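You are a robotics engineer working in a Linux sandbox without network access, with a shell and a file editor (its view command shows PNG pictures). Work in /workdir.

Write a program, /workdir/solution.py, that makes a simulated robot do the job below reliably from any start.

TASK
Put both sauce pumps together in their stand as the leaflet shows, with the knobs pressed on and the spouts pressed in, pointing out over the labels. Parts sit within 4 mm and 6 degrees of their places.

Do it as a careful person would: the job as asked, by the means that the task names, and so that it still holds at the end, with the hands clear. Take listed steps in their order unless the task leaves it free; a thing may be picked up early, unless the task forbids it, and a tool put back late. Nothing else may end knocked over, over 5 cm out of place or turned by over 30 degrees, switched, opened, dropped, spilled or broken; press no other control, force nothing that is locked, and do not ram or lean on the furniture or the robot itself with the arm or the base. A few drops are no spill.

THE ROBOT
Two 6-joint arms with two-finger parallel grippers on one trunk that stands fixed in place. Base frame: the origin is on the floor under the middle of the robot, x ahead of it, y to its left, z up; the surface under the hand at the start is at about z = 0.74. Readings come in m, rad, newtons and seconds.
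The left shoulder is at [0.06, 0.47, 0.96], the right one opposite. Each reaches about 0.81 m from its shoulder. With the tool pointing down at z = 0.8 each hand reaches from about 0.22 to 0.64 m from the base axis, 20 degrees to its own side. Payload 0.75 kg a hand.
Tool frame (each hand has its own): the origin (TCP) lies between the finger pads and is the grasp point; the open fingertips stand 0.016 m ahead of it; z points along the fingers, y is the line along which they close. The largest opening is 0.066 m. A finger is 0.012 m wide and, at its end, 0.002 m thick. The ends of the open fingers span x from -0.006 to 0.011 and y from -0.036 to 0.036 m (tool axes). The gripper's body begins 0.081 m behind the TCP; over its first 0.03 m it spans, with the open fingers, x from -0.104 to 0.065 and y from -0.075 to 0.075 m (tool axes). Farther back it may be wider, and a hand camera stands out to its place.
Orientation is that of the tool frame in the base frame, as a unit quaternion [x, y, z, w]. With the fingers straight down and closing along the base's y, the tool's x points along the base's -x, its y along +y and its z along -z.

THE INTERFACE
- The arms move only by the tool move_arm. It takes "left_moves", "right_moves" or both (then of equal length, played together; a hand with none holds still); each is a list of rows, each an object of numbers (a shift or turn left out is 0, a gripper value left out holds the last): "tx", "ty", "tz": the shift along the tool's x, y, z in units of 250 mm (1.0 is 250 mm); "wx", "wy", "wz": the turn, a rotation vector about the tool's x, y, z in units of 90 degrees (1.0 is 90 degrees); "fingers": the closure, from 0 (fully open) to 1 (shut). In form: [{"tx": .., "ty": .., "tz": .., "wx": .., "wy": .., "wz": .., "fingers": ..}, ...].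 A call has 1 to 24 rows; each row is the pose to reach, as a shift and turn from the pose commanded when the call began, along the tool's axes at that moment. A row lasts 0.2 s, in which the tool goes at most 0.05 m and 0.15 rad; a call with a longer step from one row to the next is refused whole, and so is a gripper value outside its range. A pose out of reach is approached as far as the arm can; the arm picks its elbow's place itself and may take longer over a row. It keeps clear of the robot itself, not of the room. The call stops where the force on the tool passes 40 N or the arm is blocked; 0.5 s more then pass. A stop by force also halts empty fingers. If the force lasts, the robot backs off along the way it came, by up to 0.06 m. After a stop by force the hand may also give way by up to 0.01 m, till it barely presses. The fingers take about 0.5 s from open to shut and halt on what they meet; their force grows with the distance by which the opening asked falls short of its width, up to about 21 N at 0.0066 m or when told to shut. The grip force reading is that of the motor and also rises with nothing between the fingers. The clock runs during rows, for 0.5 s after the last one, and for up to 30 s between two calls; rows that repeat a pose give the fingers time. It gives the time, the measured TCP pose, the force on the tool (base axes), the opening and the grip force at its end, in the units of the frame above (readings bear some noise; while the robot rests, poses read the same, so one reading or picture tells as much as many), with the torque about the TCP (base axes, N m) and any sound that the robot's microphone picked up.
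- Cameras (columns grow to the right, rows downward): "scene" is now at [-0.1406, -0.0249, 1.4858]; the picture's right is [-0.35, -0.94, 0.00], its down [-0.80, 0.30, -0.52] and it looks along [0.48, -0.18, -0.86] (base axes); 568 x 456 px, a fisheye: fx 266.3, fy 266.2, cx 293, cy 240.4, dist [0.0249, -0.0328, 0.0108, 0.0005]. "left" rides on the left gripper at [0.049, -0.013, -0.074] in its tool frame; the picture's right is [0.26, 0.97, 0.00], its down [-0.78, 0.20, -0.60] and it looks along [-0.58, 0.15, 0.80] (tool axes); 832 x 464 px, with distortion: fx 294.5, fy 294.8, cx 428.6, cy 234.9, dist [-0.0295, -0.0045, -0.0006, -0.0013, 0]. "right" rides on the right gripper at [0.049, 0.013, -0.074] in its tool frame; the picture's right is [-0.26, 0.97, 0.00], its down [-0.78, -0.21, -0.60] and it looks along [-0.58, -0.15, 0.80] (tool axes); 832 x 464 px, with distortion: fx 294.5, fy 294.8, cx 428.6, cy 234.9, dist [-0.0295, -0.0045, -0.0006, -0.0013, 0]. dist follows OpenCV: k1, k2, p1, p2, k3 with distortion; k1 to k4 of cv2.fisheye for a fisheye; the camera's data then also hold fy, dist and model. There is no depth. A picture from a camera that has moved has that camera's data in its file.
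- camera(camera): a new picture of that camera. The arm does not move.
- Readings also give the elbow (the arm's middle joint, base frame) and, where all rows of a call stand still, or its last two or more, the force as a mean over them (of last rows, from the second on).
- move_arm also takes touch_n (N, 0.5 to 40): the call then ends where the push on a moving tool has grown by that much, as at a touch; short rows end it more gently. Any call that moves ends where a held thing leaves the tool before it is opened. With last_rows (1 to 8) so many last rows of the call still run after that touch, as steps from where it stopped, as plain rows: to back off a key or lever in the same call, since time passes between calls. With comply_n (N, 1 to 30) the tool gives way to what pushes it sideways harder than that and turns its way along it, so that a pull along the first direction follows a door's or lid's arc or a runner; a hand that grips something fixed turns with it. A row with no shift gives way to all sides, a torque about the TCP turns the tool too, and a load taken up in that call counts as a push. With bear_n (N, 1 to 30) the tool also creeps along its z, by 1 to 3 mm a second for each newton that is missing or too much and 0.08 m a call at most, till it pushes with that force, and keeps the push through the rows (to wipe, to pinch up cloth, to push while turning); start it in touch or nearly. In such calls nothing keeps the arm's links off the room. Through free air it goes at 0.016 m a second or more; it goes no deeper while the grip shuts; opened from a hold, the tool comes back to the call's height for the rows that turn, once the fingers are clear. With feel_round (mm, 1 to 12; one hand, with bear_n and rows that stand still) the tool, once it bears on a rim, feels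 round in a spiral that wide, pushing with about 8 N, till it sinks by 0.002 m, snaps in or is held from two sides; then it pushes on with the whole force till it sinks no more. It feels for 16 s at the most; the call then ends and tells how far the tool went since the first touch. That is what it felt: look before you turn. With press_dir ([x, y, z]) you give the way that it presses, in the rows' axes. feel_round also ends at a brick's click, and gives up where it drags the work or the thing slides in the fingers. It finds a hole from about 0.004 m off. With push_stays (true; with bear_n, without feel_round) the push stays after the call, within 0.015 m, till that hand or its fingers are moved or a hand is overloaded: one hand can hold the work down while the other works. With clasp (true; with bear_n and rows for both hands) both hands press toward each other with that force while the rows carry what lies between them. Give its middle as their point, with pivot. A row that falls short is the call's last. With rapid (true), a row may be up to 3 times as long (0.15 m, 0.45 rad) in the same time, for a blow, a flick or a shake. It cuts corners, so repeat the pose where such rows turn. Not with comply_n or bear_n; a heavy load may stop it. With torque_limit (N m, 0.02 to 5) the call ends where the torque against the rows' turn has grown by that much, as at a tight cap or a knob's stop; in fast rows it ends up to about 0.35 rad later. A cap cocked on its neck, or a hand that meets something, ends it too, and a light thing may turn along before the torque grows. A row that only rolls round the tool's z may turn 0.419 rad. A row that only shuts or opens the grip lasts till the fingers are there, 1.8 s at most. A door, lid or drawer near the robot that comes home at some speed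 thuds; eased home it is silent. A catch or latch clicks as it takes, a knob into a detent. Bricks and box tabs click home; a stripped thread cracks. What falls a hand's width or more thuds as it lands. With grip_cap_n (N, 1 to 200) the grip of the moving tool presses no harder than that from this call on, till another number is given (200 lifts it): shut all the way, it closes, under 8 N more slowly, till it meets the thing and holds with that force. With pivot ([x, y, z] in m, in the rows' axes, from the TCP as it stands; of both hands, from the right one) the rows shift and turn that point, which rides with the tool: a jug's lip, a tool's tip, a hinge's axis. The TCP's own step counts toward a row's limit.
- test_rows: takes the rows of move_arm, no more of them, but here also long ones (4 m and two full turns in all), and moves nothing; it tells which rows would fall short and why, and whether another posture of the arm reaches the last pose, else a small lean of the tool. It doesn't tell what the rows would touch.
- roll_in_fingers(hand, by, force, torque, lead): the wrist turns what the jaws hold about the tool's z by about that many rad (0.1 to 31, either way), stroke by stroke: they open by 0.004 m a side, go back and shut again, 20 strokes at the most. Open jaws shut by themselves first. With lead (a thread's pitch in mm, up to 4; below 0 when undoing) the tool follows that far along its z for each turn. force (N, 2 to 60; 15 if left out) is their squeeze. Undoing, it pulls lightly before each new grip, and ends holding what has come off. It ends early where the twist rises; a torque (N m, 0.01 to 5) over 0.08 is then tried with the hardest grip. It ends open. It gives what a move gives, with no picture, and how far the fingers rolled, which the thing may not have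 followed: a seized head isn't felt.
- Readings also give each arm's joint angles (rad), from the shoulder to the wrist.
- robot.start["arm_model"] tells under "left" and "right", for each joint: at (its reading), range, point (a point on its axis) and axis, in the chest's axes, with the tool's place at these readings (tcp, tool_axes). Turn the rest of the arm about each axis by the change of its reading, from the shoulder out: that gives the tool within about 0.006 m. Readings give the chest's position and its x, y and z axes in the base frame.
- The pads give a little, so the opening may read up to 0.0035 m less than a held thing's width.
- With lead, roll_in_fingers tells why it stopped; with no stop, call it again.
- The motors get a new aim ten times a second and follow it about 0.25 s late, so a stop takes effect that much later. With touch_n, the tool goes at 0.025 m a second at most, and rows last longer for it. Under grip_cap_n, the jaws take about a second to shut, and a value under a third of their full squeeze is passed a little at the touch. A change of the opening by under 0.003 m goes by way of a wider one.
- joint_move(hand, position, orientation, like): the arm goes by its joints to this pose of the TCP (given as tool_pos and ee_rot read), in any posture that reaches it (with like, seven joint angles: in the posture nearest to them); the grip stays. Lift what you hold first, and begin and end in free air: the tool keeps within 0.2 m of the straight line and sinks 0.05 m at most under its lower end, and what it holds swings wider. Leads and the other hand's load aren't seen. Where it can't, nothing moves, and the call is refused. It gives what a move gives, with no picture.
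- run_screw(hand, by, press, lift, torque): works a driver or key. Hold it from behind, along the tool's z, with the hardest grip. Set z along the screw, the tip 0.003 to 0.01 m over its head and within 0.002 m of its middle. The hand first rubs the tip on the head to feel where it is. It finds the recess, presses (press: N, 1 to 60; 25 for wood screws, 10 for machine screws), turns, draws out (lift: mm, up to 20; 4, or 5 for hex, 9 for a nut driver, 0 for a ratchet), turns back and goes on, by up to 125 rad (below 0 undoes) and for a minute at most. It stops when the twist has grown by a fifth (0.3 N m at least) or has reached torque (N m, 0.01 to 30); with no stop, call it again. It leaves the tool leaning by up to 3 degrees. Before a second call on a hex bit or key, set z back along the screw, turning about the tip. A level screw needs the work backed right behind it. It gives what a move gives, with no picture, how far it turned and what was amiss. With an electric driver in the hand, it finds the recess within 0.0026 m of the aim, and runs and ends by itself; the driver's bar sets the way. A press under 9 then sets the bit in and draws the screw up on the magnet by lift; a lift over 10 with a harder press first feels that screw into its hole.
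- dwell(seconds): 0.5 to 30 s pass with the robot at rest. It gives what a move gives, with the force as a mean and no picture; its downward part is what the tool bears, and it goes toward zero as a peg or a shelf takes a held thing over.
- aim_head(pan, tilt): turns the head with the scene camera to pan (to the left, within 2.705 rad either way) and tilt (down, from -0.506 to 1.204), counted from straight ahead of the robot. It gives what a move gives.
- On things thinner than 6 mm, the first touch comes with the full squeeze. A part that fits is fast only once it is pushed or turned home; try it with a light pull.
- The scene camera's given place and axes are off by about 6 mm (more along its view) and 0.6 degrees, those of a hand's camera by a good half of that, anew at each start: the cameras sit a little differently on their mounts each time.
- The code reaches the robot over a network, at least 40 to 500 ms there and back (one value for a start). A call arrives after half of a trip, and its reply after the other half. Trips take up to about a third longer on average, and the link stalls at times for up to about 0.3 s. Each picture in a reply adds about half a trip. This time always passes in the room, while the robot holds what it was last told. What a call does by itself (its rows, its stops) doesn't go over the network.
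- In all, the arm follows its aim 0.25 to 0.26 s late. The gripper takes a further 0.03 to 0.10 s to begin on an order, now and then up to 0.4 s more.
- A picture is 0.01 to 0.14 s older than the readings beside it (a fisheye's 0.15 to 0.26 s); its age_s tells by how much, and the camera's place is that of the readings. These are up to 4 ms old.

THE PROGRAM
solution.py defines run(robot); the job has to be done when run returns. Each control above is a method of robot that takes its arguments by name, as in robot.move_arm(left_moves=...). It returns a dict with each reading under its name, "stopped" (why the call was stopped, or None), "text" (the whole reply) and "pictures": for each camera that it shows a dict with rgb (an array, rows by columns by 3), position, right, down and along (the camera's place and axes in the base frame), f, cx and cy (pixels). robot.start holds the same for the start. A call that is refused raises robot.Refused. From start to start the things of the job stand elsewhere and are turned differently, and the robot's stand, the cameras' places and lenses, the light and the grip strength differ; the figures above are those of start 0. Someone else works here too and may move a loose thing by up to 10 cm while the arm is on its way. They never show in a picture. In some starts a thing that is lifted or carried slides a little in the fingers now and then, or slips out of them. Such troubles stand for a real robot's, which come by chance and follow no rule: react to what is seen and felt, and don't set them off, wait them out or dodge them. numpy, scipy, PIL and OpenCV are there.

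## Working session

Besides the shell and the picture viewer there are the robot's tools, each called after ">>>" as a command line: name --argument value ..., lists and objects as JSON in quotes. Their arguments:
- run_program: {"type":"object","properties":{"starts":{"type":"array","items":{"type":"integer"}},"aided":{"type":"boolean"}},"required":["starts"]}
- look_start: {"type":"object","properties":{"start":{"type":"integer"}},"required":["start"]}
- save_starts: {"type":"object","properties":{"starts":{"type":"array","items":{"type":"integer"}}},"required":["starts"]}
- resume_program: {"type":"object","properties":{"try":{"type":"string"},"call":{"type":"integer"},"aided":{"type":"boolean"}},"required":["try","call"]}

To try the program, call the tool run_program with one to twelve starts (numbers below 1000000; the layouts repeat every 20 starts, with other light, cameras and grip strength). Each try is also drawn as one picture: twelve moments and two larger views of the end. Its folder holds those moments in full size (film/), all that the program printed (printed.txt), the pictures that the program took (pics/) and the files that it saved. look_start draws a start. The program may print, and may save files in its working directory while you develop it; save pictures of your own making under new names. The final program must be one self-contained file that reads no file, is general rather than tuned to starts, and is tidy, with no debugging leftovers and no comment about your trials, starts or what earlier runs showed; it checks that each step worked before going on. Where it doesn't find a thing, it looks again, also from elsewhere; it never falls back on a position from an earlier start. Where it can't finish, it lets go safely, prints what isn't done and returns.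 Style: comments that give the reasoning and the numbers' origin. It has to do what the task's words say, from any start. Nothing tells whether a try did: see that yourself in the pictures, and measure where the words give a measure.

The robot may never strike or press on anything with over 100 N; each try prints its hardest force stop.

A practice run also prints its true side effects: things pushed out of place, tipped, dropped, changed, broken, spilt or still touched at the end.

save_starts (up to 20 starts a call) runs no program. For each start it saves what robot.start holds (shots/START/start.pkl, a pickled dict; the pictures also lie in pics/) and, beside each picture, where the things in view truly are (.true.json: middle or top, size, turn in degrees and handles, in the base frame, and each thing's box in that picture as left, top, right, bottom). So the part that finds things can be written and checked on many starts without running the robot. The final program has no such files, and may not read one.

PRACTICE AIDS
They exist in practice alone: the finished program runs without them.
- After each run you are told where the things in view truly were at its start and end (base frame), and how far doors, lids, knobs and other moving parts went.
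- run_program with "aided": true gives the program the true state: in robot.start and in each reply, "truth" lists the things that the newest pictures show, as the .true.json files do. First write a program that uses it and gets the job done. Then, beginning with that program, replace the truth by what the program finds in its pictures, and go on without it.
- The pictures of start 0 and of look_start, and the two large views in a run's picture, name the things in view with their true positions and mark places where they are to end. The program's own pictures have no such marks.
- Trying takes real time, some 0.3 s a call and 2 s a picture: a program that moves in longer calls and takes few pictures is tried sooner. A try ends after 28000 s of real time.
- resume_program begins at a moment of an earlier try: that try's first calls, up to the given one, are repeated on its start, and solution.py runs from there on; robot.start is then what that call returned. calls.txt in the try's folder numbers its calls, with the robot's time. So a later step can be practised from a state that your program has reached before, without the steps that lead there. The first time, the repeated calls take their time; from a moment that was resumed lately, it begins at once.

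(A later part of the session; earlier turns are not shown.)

View /workdir/m1.png

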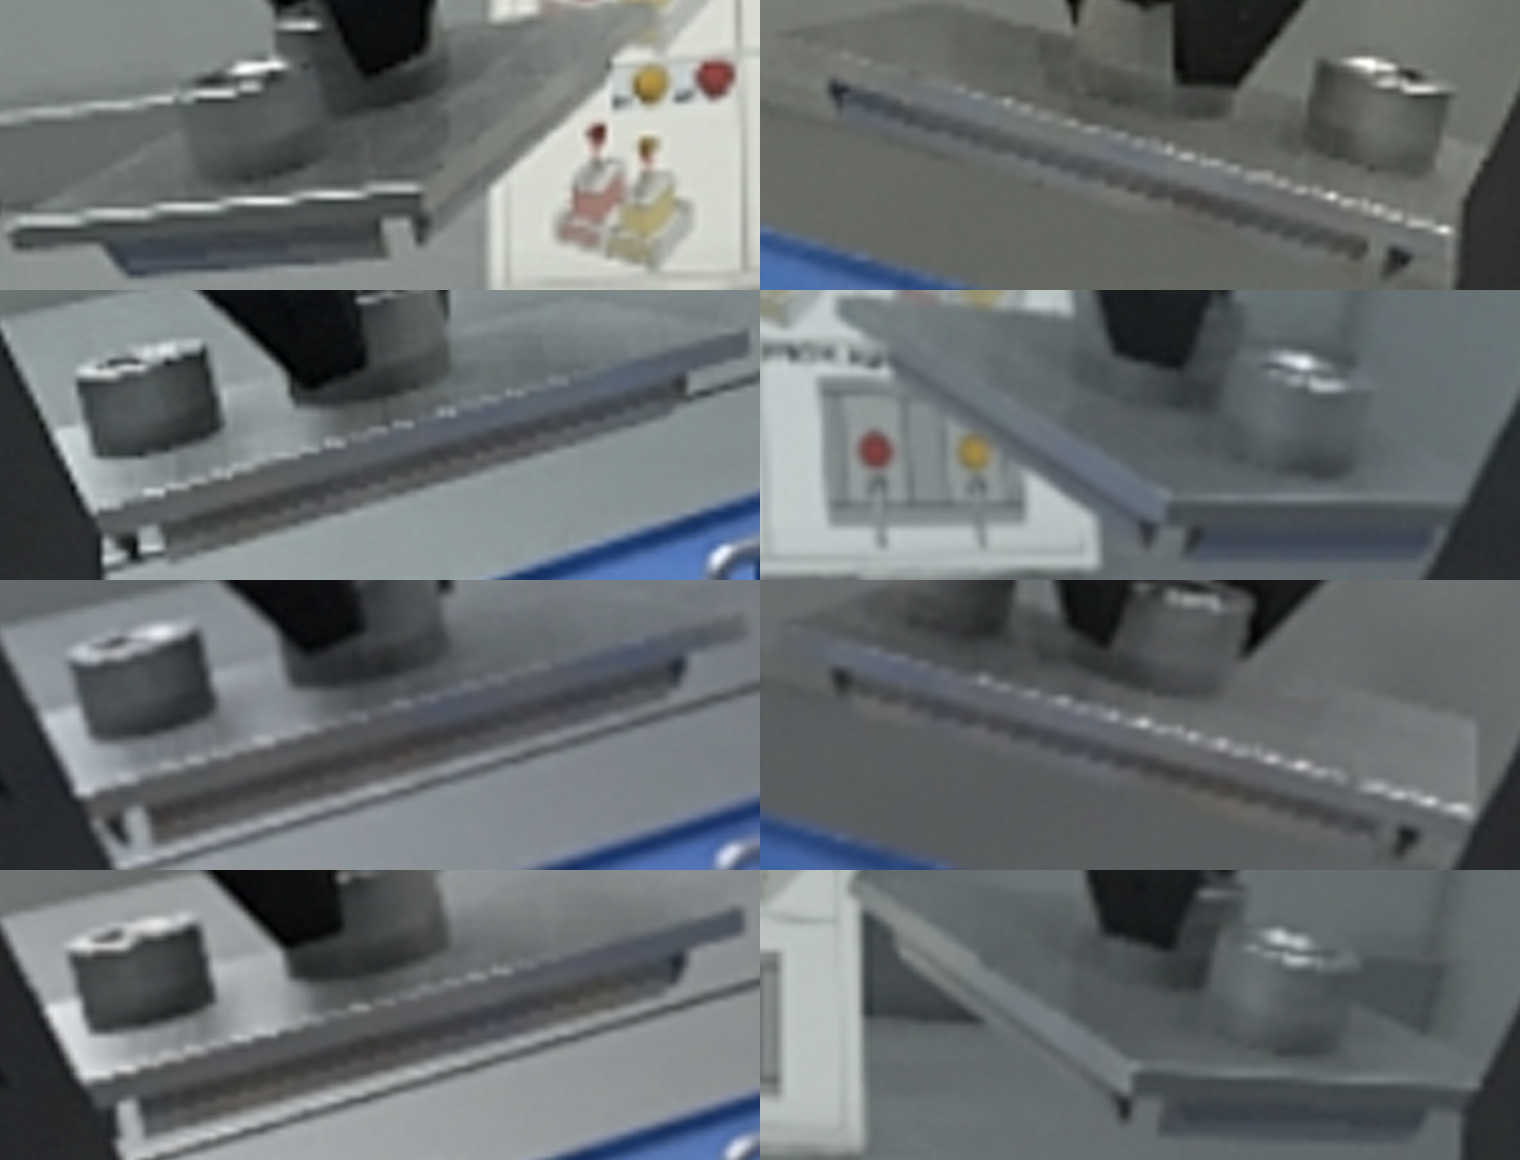

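```bash
cd /workdir/dev; wc -l *.py; cat a_head.py b_mesh.py c_parts.py
```

```text
    66 a_head.py
    70 b_mesh.py
    71 base.py
    17 build.py
   126 c_parts.py
    12 crop.py
   291 d_vis.py
    29 dbg.py
     7 dump.py
    32 e1.py
    34 e2.py
    56 e3.py
   256 e_arm.py
   204 f_bench.py
    32 fingerfit.py
   176 g_plan.py
   152 geo.py
   414 h_work.py
    68 hook.py
    90 looks.py
    14 mont.py
    27 replay.py
    50 t1.py
    16 t2.py
  2310 total
import cv2
import numpy as np
from scipy.linalg import block_diag
from scipy.spatial import cKDTree
from scipy.spatial.transform import Rotation

MM = 0.001
DEG = np.pi / 180
UP = np.array([0.0, 0.0, 1.0])


# ---------------------------------------------------------------------------
# Poses: 4 x 4 matrices. A twist is a shift and a rotation vector, both along
# the axes of the outer frame, the turn being about the pose's own origin.
# ---------------------------------------------------------------------------

def turn(vector):
    return cv2.Rodrigues(np.asarray(vector, float))[0]


def pose(position=(0, 0, 0), axes=None, yaw=0.0):
    T = np.eye(4)
    T[:3, :3] = turn(UP * yaw) if axes is None else axes
    T[:3, 3] = position
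    return T


def inv(T):
    return pose(-T[:3, :3].T @ T[:3, 3], T[:3, :3].T)


def apply(T, points):
    return np.asarray(points) @ T[:3, :3].T + T[:3, 3]


def nudged(T, twist):
    return pose(T[:3, 3] + twist[:3], turn(twist[3:]) @ T[:3, :3])


def shifted(T, shift):
    return pose(T[:3, 3] + shift, T[:3, :3])


def twist_between(A, B):
    return np.r_[B[:3, 3] - A[:3, 3], Rotation.from_matrix(B[:3, :3] @ A[:3, :3].T).as_rotvec()]


def yaw_of(T):
    return np.arctan2(T[1, 0], T[0, 0])


def tilt_of(T):
    return np.arccos(np.clip(T[2, 2], -1, 1))


def wrap(angle):
    return (angle + np.pi) % (2 * np.pi) - np.pi


def unit(v):
    return v / np.maximum(np.linalg.norm(v, axis=-1, keepdims=True), 1e-15)


def norm(v):
    return float(np.linalg.norm(v))

# ---------------------------------------------------------------------------
# Shapes. Every thing is a set of skins, each stretched over a stack of rings.
# ---------------------------------------------------------------------------

GREY, BLUE, RED, YELLOW, BLACK, STEEL, WHITE = range(7)


class Mesh:
    """Four-sided faces and the edges between them, from (colour, rings in mm) pairs.

    Rings run anticlockwise and are stacked up the outside and down the inside."""

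    def __init__(self, *skins, crease=32 * DEG, grain=2.5 * MM):
        quads, normals, colours, ends, sides = [], [], [], [], []
        for colour, rings in skins:
            a = np.asarray(rings, float) * MM
            b = np.roll(a, -1, axis=1)
            q = np.stack([a[:-1], b[:-1], b[1:], a[1:]], axis=2)
            n = unit(np.cross(q[:, :, 2] - q[:, :, 0], q[:, :, 3] - q[:, :, 1]))
            quads.append(q.reshape(-1, 4, 3))
            normals.append(n.reshape(-1, 3))
            colours.append(np.full(n.shape[0] * n.shape[1], colour))
            ends += [np.stack([a[:-1], a[1:]], 2), np.stack([a[1:-1], b[1:-1]], 2)]
            sides += [np.stack([n, np.roll(n, 1, axis=1)], 2), np.stack([n[:-1], n[1:]], 2)]
        self.quads, self.normals, self.colours = map(np.concatenate, (quads, normals, colours))
        self.ends = np.concatenate([e.reshape(-1, 2, 3) for e in ends])
        self.sides = np.concatenate([s.reshape(-1, 2, 3) for s in sides])
        self.crease = (self.sides[:, 0] * self.sides[:, 1]).sum(1) < np.cos(crease)
        self.corners = self.quads[:, 0]
        self.middle = (self.corners.min(0) + self.corners.max(0)) / 2
        self.radius = np.linalg.norm(self.quads - self.middle, axis=2).max()
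        # Points all over the skins, `grain` apart, for keeping clear of things.
        points = []
        for a, b, c, d in self.quads:
            u, v = (np.linspace(0, 1, int(max(norm(p - q), norm(r - s)) / grain) + 2)[:, None]
                    for p, q, r, s in ((a, b, c, d), (a, d, b, c)))
            points.append(((a + u * (b - a))[:, None] * (1 - v) + (d + u * (c - d))[:, None] * v).reshape(-1, 3))
        points = np.concatenate(points)
        self.cloud = points[np.unique(np.round(points / grain * 1.4), axis=0, return_index=True)[1]]


def lathe(profile, x=0.0, n=28):
    """Rings of a round thing from (radius, height) pairs."""
    a = np.arange(n) * 2 * np.pi / n
    return [np.c_[x + r * np.cos(a), r * np.sin(a), np.full(n, z)] for r, z in profile]


def slab(profile, y=0.0, n=4):
    """Rings of a rounded rectangle from (half length, half width, corner radius, height)."""
    return [[(sx * (hx - r) + r * np.cos(a), y + sy * (hy - r) + r * np.sin(a), z)
             for k, (sx, sy) in enumerate([(1, 1), (-1, 1), (-1, -1), (1, -1)])
             for a in (k + np.linspace(0, 1, n)) * np.pi / 2] for hx, hy, r, z in profile]


def block(*levels):
    """Rings of a closed block from (x0, x1, y0, y1, height) rectangles."""
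    rings = [np.array([(x1, y1, z), (x0, y1, z), (x0, y0, z), (x1, y0, z)]) for x0, x1, y0, y1, z in levels]
    return [np.tile(rings[0].mean(0), (4, 1))] + rings + [np.tile(rings[-1].mean(0), (4, 1))]


def pipe(path, radius, square_to, n):
    """Rings of a pipe along a path that never runs in the direction `square_to`."""
    path = np.array(path, float)
    ahead = unit(np.gradient(path, axis=0))
    first = unit(np.cross(square_to, ahead))
    a = np.arange(n)[:, None] * 2 * np.pi / n
    rings = [p + radius * (np.cos(a) * u + np.sin(a) * np.cross(t, u)) for p, t, u in zip(path, ahead, first)]
    return [np.tile(path[0], (n, 1))] + rings + [np.tile(path[-1], (n, 1))]


# Sizes in mm, measured from close pictures of the parts. Each part's frame has
# its origin in the middle of its foot and z up; x runs away from the labels.

def tray_mesh(outward):
    """The tray with its nests; the origin is on its floor."""
    rim = slab([(0, 0, 0, -4), (164, 134, 11, -4), (165, 135, 11.5, 8.3), (164, 134, 10.5, 9.8),
                (163, 133, 9.5, 8.3), (162, 132, 8.5, 0), (0, 0, 0, 0)], 5 * outward, n=6)
    ring = lathe([(15.7, -1), (15.7, 10), (12.7, 10), (12.7, 0)])
    tee = lathe([(7.5, -1), (7.5, 12), (0, 12)], n=20)
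    socket = lathe([(8.5, -1), (8.5, 11), (0, 11)], 21.5, 20)
    post = lathe([(3.5, -1), (3.5, 39.5), (0, 39.5)], -3.5, 12)
    nests = [("piston", ring), ("ball", tee), ("spout", socket), ("spout", post)]
    return Mesh((BLUE, rim), *[(BLUE, rings + KINDS[kind].nest * [1, outward, 1]) for kind, rings in nests],
                grain=4 * MM)


def stand_mesh():
    walls = [block((-62, -46, -100, 100, 0), (-62, -46, -100, 100, 46.8), (-62, -61.7, -100, 100, 49.9)),
             block((46, 62, -100, 100, 0), (46, 62, -100, 100, 46.8), (61.7, 62, -100, 100, 49.9)),
             block((-46, 46, -21, 21, 0), (-46, 46, -21, 21, 45.8), (-46, 46, -18.2, 18.2, 50)),
             block((-46, 46, 79, 100, 0), (-46, 46, 79, 100, 45.8), (-46, 46, 81.8, 100, 50)),
             block((-46, 46, -100, -79, 0), (-46, 46, -100, -79, 45.8), (-46, 46, -100, -81.8, 50)),
             block((-46, 46, -80, 80, 0), (-46, 46, -80, 80, 8))]
    labels = [(colour, block((-62.2, -61, y, y + 80, 15), (-62.2, -61, y, y + 80, 41)))
              for colour, y in ((RED, 10), (YELLOW, -90))]
    return Mesh(*[(STEEL, wall) for wall in walls], *labels, crease=20 * DEG, grain=3 * MM)


def jar_mesh(colour):
    wall = slab([(0, 0, 0, 0), (45, 28, 3.3, 0), (45, 28, 3.3, 94.2), (44.2, 27.2, 2.5, 95),
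                 (42.6, 25.6, 1, 95), (42.6, 25.6, 1, 3), (0, 0, 0, 3)])
    seat = lathe([(21.9, 3), (21.9, 24), (21.1, 24), (16.6, 19.5), (16.6, 4), (0, 4)])
    return Mesh((colour, wall), (colour, seat))


def barrel_mesh(_):
    return Mesh((STEEL, lathe([(0, 0), (15.2, 0), (16, 0.8), (16, 87.6), (14.5, 88), (12.5, 86.4), (12.5, 4), (0, 4)])))


def ball_mesh(_):
    return Mesh((WHITE, lathe([(8 * np.sin(a), 8 - 8 * np.cos(a)) for a in np.linspace(0, np.pi, 13)], n=24)))


def spring_mesh(_):
    t = np.linspace(0, 1, 113)
    coil = np.c_[10.3 * np.cos(14 * np.pi * t), 10.3 * np.sin(14 * np.pi * t), 1 + 34 * t]
    return Mesh((STEEL, pipe(coil, 0.95, UP, 6)), crease=np.pi)


def piston_mesh(colour):
    return Mesh((colour, lathe([(0, 0), (12, 0), (12, 18), (5.9, 18), (5.9, 71.5), (3.9, 72),
                                (3.9, 79.7), (2.6, 81), (0, 81)])))


def lid_mesh(_):
    plate = block((-42, 42, -25, 25, 0), (-42, 42, -25, 25, 7), (-46.5, 46.5, -29.5, 29.5, 7),
                  (-46.5, 46.5, -29.5, 29.5, 10.3))
    guide = lathe([(11.9, 9), (11.9, 25), (7.1, 25), (7.1, 10.3)])
    socket = lathe([(8.8, 9), (8.8, 22.3), (6.2, 22.3), (4.6, 20.8), (4.6, 13), (0, 13)], -31.2)
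    return Mesh((STEEL, plate), (STEEL, guide), (STEEL, socket))


def spout_mesh(_):
    bend = [(-7 + 7 * np.cos(a), 0, 34.8 + 7 * np.sin(a)) for a in np.linspace(0, np.pi / 2, 5)]
    nozzle = [(-35.8, 0, 41.8), (-38.2, 0, 41.4), (-40.2, 0, 40.2), (-41.7, 0, 38.3), (-46.2, 0, 30.2)]
    stem = lathe([(0, 0), (3.5, 0), (4.5, 1), (4.5, 9), (7.3, 9), (7.3, 25.5), (5.8, 27), (0, 27)], n=24)
    return Mesh((STEEL, stem), (STEEL, pipe([(0, 0, 26)] + bend + nozzle, 4.5, (0, 1, 0), 16)))


def knob_mesh(colour):
    return Mesh((colour, lathe([(0, 0), (8.9, 0), (8.9, 12.8), (16, 12.8), (16, 21.8), (13, 25), (0, 25)])))


class Kind:
    """What there is to know about one kind of part; lengths are given in mm.

    nest: its place in a tray, y counting outward.
    grip: the height of the pads on it, and its width there.
    base, seat: the kind of thing that it goes into, and where.
    gates: the narrow places on the way there, each as the kind of thing that it meets,
        the height on that thing and the height on itself.
    drop: how far it has to fall, as the fingers do not fit into the barrel.
    snaps: whether it is pressed home.
    turns: how many turns look alike; 0 if it is round.
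    lies: the ways in which it can lie on its side, as rotation vectors in degrees."""

    def __init__(self, mesh, nest, grip, base, seat, gates, drop=0, snaps=False, turns=0, lies=((0, 90, 0),)):
        self.mesh, self.base, self.snaps, self.turns = mesh, base, snaps, turns
        self.nest, self.seat = np.array(nest, float), np.array(seat) * MM
        self.grip, self.width, self.drop = np.array([*grip, drop]) * MM
        self.gates = [(kind, there * MM, own * MM) for kind, there, own in gates]
        self.lies = [turn(np.array(vector) * DEG) for vector in lies]


# In the leaflet's order.
KINDS = {
    "jar": Kind(jar_mesh, (85, 75, 0), (82, 56), "stand", (0, 50, 8), [("stand", 50, 0)], turns=2),
    "barrel": Kind(barrel_mesh, (110, 0, 0), (78, 31.5), "jar", (0, 0, 4), [("jar", 95, 0), ("jar", 24, 0)]),
    "ball": Kind(ball_mesh, (-110, -75, 10), (10, 16), "barrel", (0, 0, 4), [("barrel", 88, 0)], drop=86, lies=()),
    "spring": Kind(spring_mesh, (-35, -75, 0), (29, 22), "barrel", (0, 0, 22), [("barrel", 88, 0)], drop=52),
    "piston": Kind(piston_mesh, (100, -75, 0), (63, 12), "barrel", (0, 0, 58), [("barrel", 88, 0)],
                   lies=[(0, 96.5, 0)]),
    "lid": Kind(lid_mesh, (-60, 75, 0), (22, 24), "jar", (0, 0, 88), [("piston", 81, 0), ("jar", 95, 0)],
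                turns=1, lies=()),
    "spout": Kind(spout_mesh, (25.5, -7, 2), (21, 14.6), "lid", (-31.2, 0, 13.3), [("lid", 22.3, 0)],
                  snaps=True, turns=1, lies=[(94, 0, 0), (-94, 0, 0)]),
    "knob": Kind(knob_mesh, (-100, -7, 0), (21, 32), "piston", (0, 0, 72), [("piston", 81, 0)], snaps=True),
}


def finger_meshes(sign):
    """The tip of a finger, and the rest of it, with y counted from its pad."""
    def part(*levels):
        return block(*[(x0, x1, *sorted((sign * y0, sign * y1)), z) for x0, x1, y0, y1, z in levels])
    waist = (-16.4, 18.7, 4.1, 19.5, -30)
    return (Mesh((BLACK, part(waist, (-1.1, 9, 0.1, 1.1, 15.8))[1:]), crease=np.pi),
            Mesh((BLACK, part((-28, 28, 4, 42, -81), (-27, 29, 4, 38, -50), waist)), grain=6 * MM))


def body_mesh():
    """The gripper's housing, its camera and the bracket opposite, in the tool's frame."""
    boxes = [(-32, 32, -75, 75, -130, -81), (-40, 40, -35, 35, -210, -130),
             (32, 66, -28, 28, -105, -78), (-125, -32, -28, 28, -150, -96)]
    return Mesh(*[(BLACK, block((*box[:4], box[4]), (*box[:4], box[5]))) for box in boxes], grain=10 * MM)
```

```bash
cd /workdir/dev; cat d_vis.py
```

```text
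# ---------------------------------------------------------------------------
# Vision: the edges that the shapes would show are matched to those of the
# pictures, and the poses of cameras and things are fitted to the matches.
# ---------------------------------------------------------------------------

class Thing:
    """Something with a pose T; with a parent, `local` is its pose in the parent's frame."""

    def __init__(self, name, mesh=None, local=None, parent=None):
        self.name, self.mesh, self.parent, self.lost = name, mesh, parent, False
        self.local = np.eye(4) if local is None else local

    @property
    def T(self):
        return self.local if self.parent is None else self.parent.T @ self.local

    @T.setter
    def T(self, T):
        self.local = T if self.parent is None else inv(self.parent.T) @ T

    @property
    def at(self):
        return self.T[:3, 3]

    def rest_on(self, parent):
        T = self.T
        self.parent = parent
        self.T = T

    def rides_on(self, other):
        return self is other or (self.parent is not None and self.parent.rides_on(other))


class View:
    """A picture, with the thing that stands for its camera."""

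    def __init__(self, picture, camera):
        self.camera, self.hand = camera, []
        self.focus = np.array([picture["f"], picture.get("fy", picture["f"])])
        self.centre = np.array([picture["cx"], picture["cy"]])
        self.dist = np.array(picture["dist"], float)
        self.fisheye = picture["model"] == "fisheye"
        self.rgb = picture["rgb"]
        self.size = np.array(self.rgb.shape[1::-1])
        image = cv2.GaussianBlur(self.rgb.astype(np.float32), (0, 0), 0.7)
        # Most of the room is grey, so the median colour tells the camera's cast.
        cast = np.median(image[::4, ::4] / (image[::4, ::4].mean(2, keepdims=True) + 1), axis=(0, 1))
        image /= np.clip(cast / cast.mean(), 0.9, 1.1)
        self.image = image
        r, g, b = image.transpose(2, 0, 1)
        level = image.max(2) + 15
        # How blue, red, yellow and black each pixel is: about 1 on such things and 0 on grey.
        tints = [(b - r) / level / 0.5, (r - np.maximum(g, b)) / level / 0.55 - 2 * np.maximum(g - b, 0) / level,
                 (np.minimum(g, r) - b) / level / 0.5, 2 - 2 * level / np.percentile(level[::4, ::4], 70)]
        self.tints = np.clip(np.dstack(tints), 0, 1)

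    def pixels(self, p):
        """Pixels of points given in the camera's frame."""
        xy = p[..., :2] / np.maximum(p[..., 2:], 1e-4)
        r2 = (xy ** 2).sum(-1, keepdims=True)
        k = self.dist
        if self.fisheye:
            r = np.sqrt(r2) + 1e-9
            t = np.arctan(r)
            xy = xy * t * (1 + t ** 2 * (k[0] + t ** 2 * (k[1] + t ** 2 * (k[2] + t ** 2 * k[3])))) / r
        else:
            r2 = np.minimum(r2, 4.0)  # the polynomial folds back far outside the picture
            mixed = 2 * (xy * k[[3, 2]]).sum(-1, keepdims=True)
            xy = xy * (1 + r2 * (k[0] + r2 * (k[1] + r2 * k[4])) + mixed) + r2 * k[[3, 2]]
        return xy * self.focus + self.centre

    def project(self, points):
        return self.pixels(apply(inv(self.camera.T), points))

    def inside(self, uv, margin=3):
        return ((uv > margin) & (uv < self.size - 1 - margin)).all(-1)


def sample(image, uv):
    uv = uv.astype(np.float32)
    return cv2.remap(image, uv[..., 0], uv[..., 1], cv2.INTER_LINEAR, borderMode=cv2.BORDER_REPLICATE)


def cast(view, things, rays):
    """Distance, colour, normal and thing number of what unit rays from the camera meet first."""
    depth, colour = np.full(len(rays), 9.0), np.full(len(rays), GREY)
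    normal, owner = np.zeros((len(rays), 3)), np.full(len(rays), -1)
    for number, thing in enumerate(things):
        mesh, T = thing.mesh, inv(thing.T) @ view.camera.T
        eye, d = T[:3, 3], rays @ T[:3, :3].T
        to_middle = mesh.middle - eye
        along = np.maximum(d @ to_middle, 0)
        near = np.flatnonzero(to_middle @ to_middle - along ** 2 < mesh.radius ** 2)
        offset = ((mesh.quads[:, 0] - eye) * mesh.normals).sum(1)
        front = np.flatnonzero(offset < -1e-9)
        if not len(near) or not len(front):
            continue
        q = mesh.quads[front] - eye
        fences = np.cross(q, np.roll(q, -1, axis=1)).astype(np.float32)
        within = np.ones((len(near), len(front)), bool)
        for k in range(4):
            within &= d[near].astype(np.float32) @ fences[:, k].T <= 1e-11
        ray, face = np.nonzero(within)
        ray, face = near[ray], front[face]
        reach = offset[face] / np.minimum((d[ray] * mesh.normals[face]).sum(1), -1e-9)
        order = np.argsort(-reach)
        order = order[reach[order] < depth[ray[order]]]
        ray, face = ray[order], face[order]
        depth[ray], colour[ray], owner[ray] = reach[order], mesh.colours[face], number
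        normal[ray] = mesh.normals[face] @ T[:3, :3]
    return depth, colour, normal, owner


class Edges:
    """Points on the edges that a thing would show in a view, and the colours on either side."""

    def __init__(self, view, thing, things, spacing=3.0, most=500):
        self.view, self.thing = view, thing
        mesh, T = thing.mesh, inv(view.camera.T) @ thing.T
        facing = (mesh.sides * (inv(T)[:3, 3] - mesh.ends[:, :1])).sum(2) > 0
        outline = facing[:, 0] != facing[:, 1]
        shown = np.flatnonzero(outline | (mesh.crease & facing.all(1)))
        ends = apply(T, mesh.ends[shown])
        length = np.linalg.norm(unit(ends[:, 0]) - unit(ends[:, 1]), axis=1) * view.focus[0]
        total = np.cumsum(length)
        marks = np.arange(0.0, total[-1], max(spacing, total[-1] / most / 2))
        k = np.searchsorted(total, marks)
        share = (1 - (total[k] - marks) / length[k])[:, None]
        p = ends[k, 0] * (1 - share) + ends[k, 1] * share
        keep = (p[:, 2] > 0.4 * np.linalg.norm(p, axis=1)) & view.inside(view.pixels(p))
        p, k, share = p[keep], k[keep], share[keep]
        ray = unit(p)
        across = unit(np.cross(ray, ends[k, 1] - ends[k, 0])) / view.focus[0]
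        offsets = (0, -0.4, 0.4, -2.0, 2.0)
        hits = cast(view, things, unit(np.concatenate([ray + o * across for o in offsets])))
        depth, colour, normal, owner = (h.reshape(len(offsets), len(p), *h.shape[1:]) for h in hits)
        distance = np.linalg.norm(p, axis=1)
        # An edge counts if nothing hides it, no finger is beside it, and its two sides differ.
        differ = ((colour[3] != colour[4]) | ((normal[1] * normal[2]).sum(1) < 0.9)
                  | (np.abs(depth[1] - depth[2]) > 4 * MM))
        keep = ((depth[0] > distance - 0.8 * MM) & differ & (colour[1] == colour[3]) & (colour[2] == colour[4])
                & (owner[1:3] == things.index(thing)).any(0))
        if mesh.colours[0] != BLACK:
            keep &= (colour != BLACK).all(0)
        self.edge, self.share = shown[k[keep]], share[keep]
        self.points = apply(inv(T), p[keep])
        self.uv = view.pixels(p[keep])
        self.normal = unit(view.pixels(ray[keep] + across[keep]) - self.uv)
        self.colours = colour[3:, keep]
        # Expected change of the tints across the edge.
        self.change = np.eye(7)[self.colours[1]][:, 1:5] - np.eye(7)[self.colours[0]][:, 1:5]
        self.weight = np.where(self.colours[0] != self.colours[1], 1.0, 0.35)

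    def match(self, reach, count=5):
        """Find the likeliest edges of the picture within `reach` pixels along each normal."""
        steps = np.arange(-reach - 2.5, reach + 3, 0.5)
        uv = self.uv[:, None] + steps[:, None] * self.normal[:, None]
        along = self.normal[:, None, ::-1] * [1.2, -1.2]
        lines = [sample(self.view.image, uv + k * along) for k in (-1, 0, 1)]
        line = sum(lines) / 3
        slope = np.linalg.norm(line[:, 6:-4] - line[:, 4:-6], axis=2)
        slant = np.linalg.norm(lines[2] - lines[0], axis=2)[:, 5:-5] / 2.4
        contrast = np.maximum(slope - 1.5 * slant - 1.0, 0) / (line[:, 5:-5].max(2) + 30)
        tints = sample(self.view.tints, uv)
        change = tints[:, 10:] - tints[:, :-10]
        tinted = self.change.any(1)[:, None]
        agreed = (change * self.change[:, None]).sum(2) / np.maximum(np.abs(self.change).sum(1), 1)[:, None]
        plain = np.clip(1.2 - 1.5 * np.abs(change[..., :3]).max(2), 0.1, 1)
        # Steel mirrors the blue of the tray that it stands on.
        mirrored = (np.sort(self.colours, axis=0).T == [BLUE, STEEL]).all(1)[:, None]
        fitting = np.where(tinted, np.clip(agreed * 2.2, 0.6 * mirrored, 1), plain)
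        score = (contrast / (contrast + 0.04) * fitting * self.view.inside(uv[:, 5:-5], 1))[:, 1:-1]
        before, peak, after = slope[:, :-2], slope[:, 1:-1], slope[:, 2:]
        score *= (peak > before) & (peak >= after)
        offset = steps[6:-6] + 0.25 * (after - before) / np.maximum(2 * peak - before - after, 1e-6)
        best = np.argsort(-score, axis=1)[:, :count]
        self.offsets, self.scores = np.take_along_axis(offset, best, 1), np.take_along_axis(score, best, 1)

    def moved(self, points=None):
        """How far the points now lie along their normals from where they were sampled."""
        points = apply(self.thing.T, self.points) if points is None else points
        return ((self.view.project(points) - self.uv) * self.normal).sum(-1)

    def pull(self, blur):
        """Offset to the matched edge and its weight, shared softly among the candidates."""
        gaps = self.offsets - self.moved()[:, None]
        shares = self.scores * np.exp(-0.5 * (gaps / blur) ** 2)
        total = shares.sum(1)
        return (shares * gaps).sum(1) / (total + 1e-9), self.weight * total / (total + 0.25)

    def slopes(self):
        """Points in the base frame, and how their offsets change as they shift."""
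        points = apply(self.thing.T, self.points)
        now = self.moved(points)
        return points, np.stack([self.moved(points + 1e-5 * e) - now for e in np.eye(3)], 1) / 1e-5

    def support(self):
        """Weight of the points that lie on an edge of the picture, and of all points."""
        gaps = self.offsets - self.moved()[:, None]
        found = (np.minimum(self.scores / 0.35, 1) * np.exp(-0.5 * (gaps / 0.9) ** 4)).max(1)
        return np.array([found @ self.weight, self.weight.sum()])


def spread(xy, z, tilt, yaw):
    """Standard deviations of a pose along its own axes, from millimetres and degrees."""
    return np.array([xy * MM, xy * MM, z * MM, tilt * DEG, tilt * DEG, yaw * DEG])


def find_edges(views, targets, things, reach, **options):
    found = [Edges(view, thing, things + view.hand, **options) for view in views for thing in targets]
    found = [edges for edges in found if len(edges.points)]
    for edges in found:
        edges.match(reach)
    return found


def fit(views, targets, things, free, reaches=(8, 3), expected=None):
    """Fit the poses in `free` (thing: spread) so that the targets' edges meet the pictures'.

    Each pose is held toward its expected one (by default the one it has) by its spread.
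    Returns the matches and the standard deviations that are left."""
    expected = {thing: thing.local for thing in free} | (expected or {})
    stiffness = block_diag(*[t.T[:3, :3] / part ** 2 @ t.T[:3, :3].T
                             for t, both in free.items() for part in (both[:3], both[3:])])
    for reach in reaches:
        found = find_edges(views, targets, things, reach, spacing=3.0 if reach < 5 else 5.0)
        for blur in np.geomspace(reach * 0.6, max(0.7, reach * 0.18), 7):
            H = stiffness.copy()
            g = stiffness @ np.concatenate([
                twist_between(t.T, expected[t] if t.parent is None else t.parent.T @ expected[t]) for t in free])
            for edges in found:
                gap, weight = edges.pull(blur)
                points, slopes = edges.slopes()
                J = np.concatenate([(edges.thing.rides_on(t) - edges.view.camera.rides_on(t))
                                    * np.c_[slopes, np.cross(points - t.at, slopes)] for t in free], axis=1)
                # Neighbouring points err together, so each counts as less sure than its blur.
                weighted = J.T * weight / (2 * blur) ** 2
                H += weighted @ J
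                g += weighted @ gap
            step = np.linalg.solve(H, g).reshape(-1, 6)
            for thing, twist in sorted(zip(free, step), key=lambda pair: -sum(map(pair[0].rides_on, free))):
                thing.T = nudged(thing.T, twist)
    return found, dict(zip(free, np.sqrt(np.diag(np.linalg.inv(H))).reshape(-1, 6)))


def support(found, *things):
    """Share of the things' expected edges that the pictures show, and their weight."""
    seen, total = sum((e.support() for e in found if not things or e.thing in things), np.zeros(2))
    return seen / max(total, 1e-9), total


def search(view, targets, things, mover, poses, width=3.0):
    """Scores of many poses of `mover` (a thing or the camera), which must differ little in turn.

    Edges between colours score by the change of tint across them, others by their contrast."""
    found = [Edges(view, thing, things, spacing=4.0, most=100) for thing in targets]
    points = np.concatenate([apply(e.thing.T, e.points) for e in found])
    if len(points) < 8:
        return np.zeros(len(poses))
    normal, change, weight = (np.concatenate([getattr(e, name) for e in found]) for name in ("normal", "change", "weight"))
    change = change / np.maximum(np.abs(change).sum(1, keepdims=True), 1)
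    tinted = change.any(1)
    tints = cv2.GaussianBlur(view.tints, (0, 0), width / 2)
    shades = cv2.GaussianBlur(np.log(view.image.mean(2) + 25), (0, 0), width / 3)
    moves = np.asarray(poses) @ inv(mover.T)
    if view.camera.rides_on(mover):
        moves = np.linalg.inv(moves)
    scores = []
    for some in np.array_split(inv(view.camera.T) @ moves, len(moves) // 2000 + 1):
        uv = view.pixels(points @ some[:, :3, :3].transpose(0, 2, 1) + some[:, None, :3, 3])
        agreed = ((sample(tints, uv + width * normal) - sample(tints, uv - width * normal)) * change).sum(2)
        across, along = (np.abs(sample(shades, uv + step) - sample(shades, uv - step))
                         for step in (normal * width / 2, normal[:, ::-1] * [width / 2, -width / 2]))
        contrast = (across - along) / (across + along + 0.1)
        scores.append((np.where(tinted, agreed, contrast) * view.inside(uv, 0)) @ weight / weight.sum())
    return np.concatenate(scores)


def all_shifted(T, shifts):
    poses = np.tile(T, (len(shifts), 1, 1))
    poses[:, :3, 3] += shifts
    return poses


def grid(*ranges):
    """All combinations of values within each (half width, step) of zero."""
    axes = [np.arange(-(half // step), half // step + 1) * step for half, step in ranges]
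    return np.stack(np.meshgrid(*axes, indexing="ij"), -1).reshape(-1, len(axes))
```

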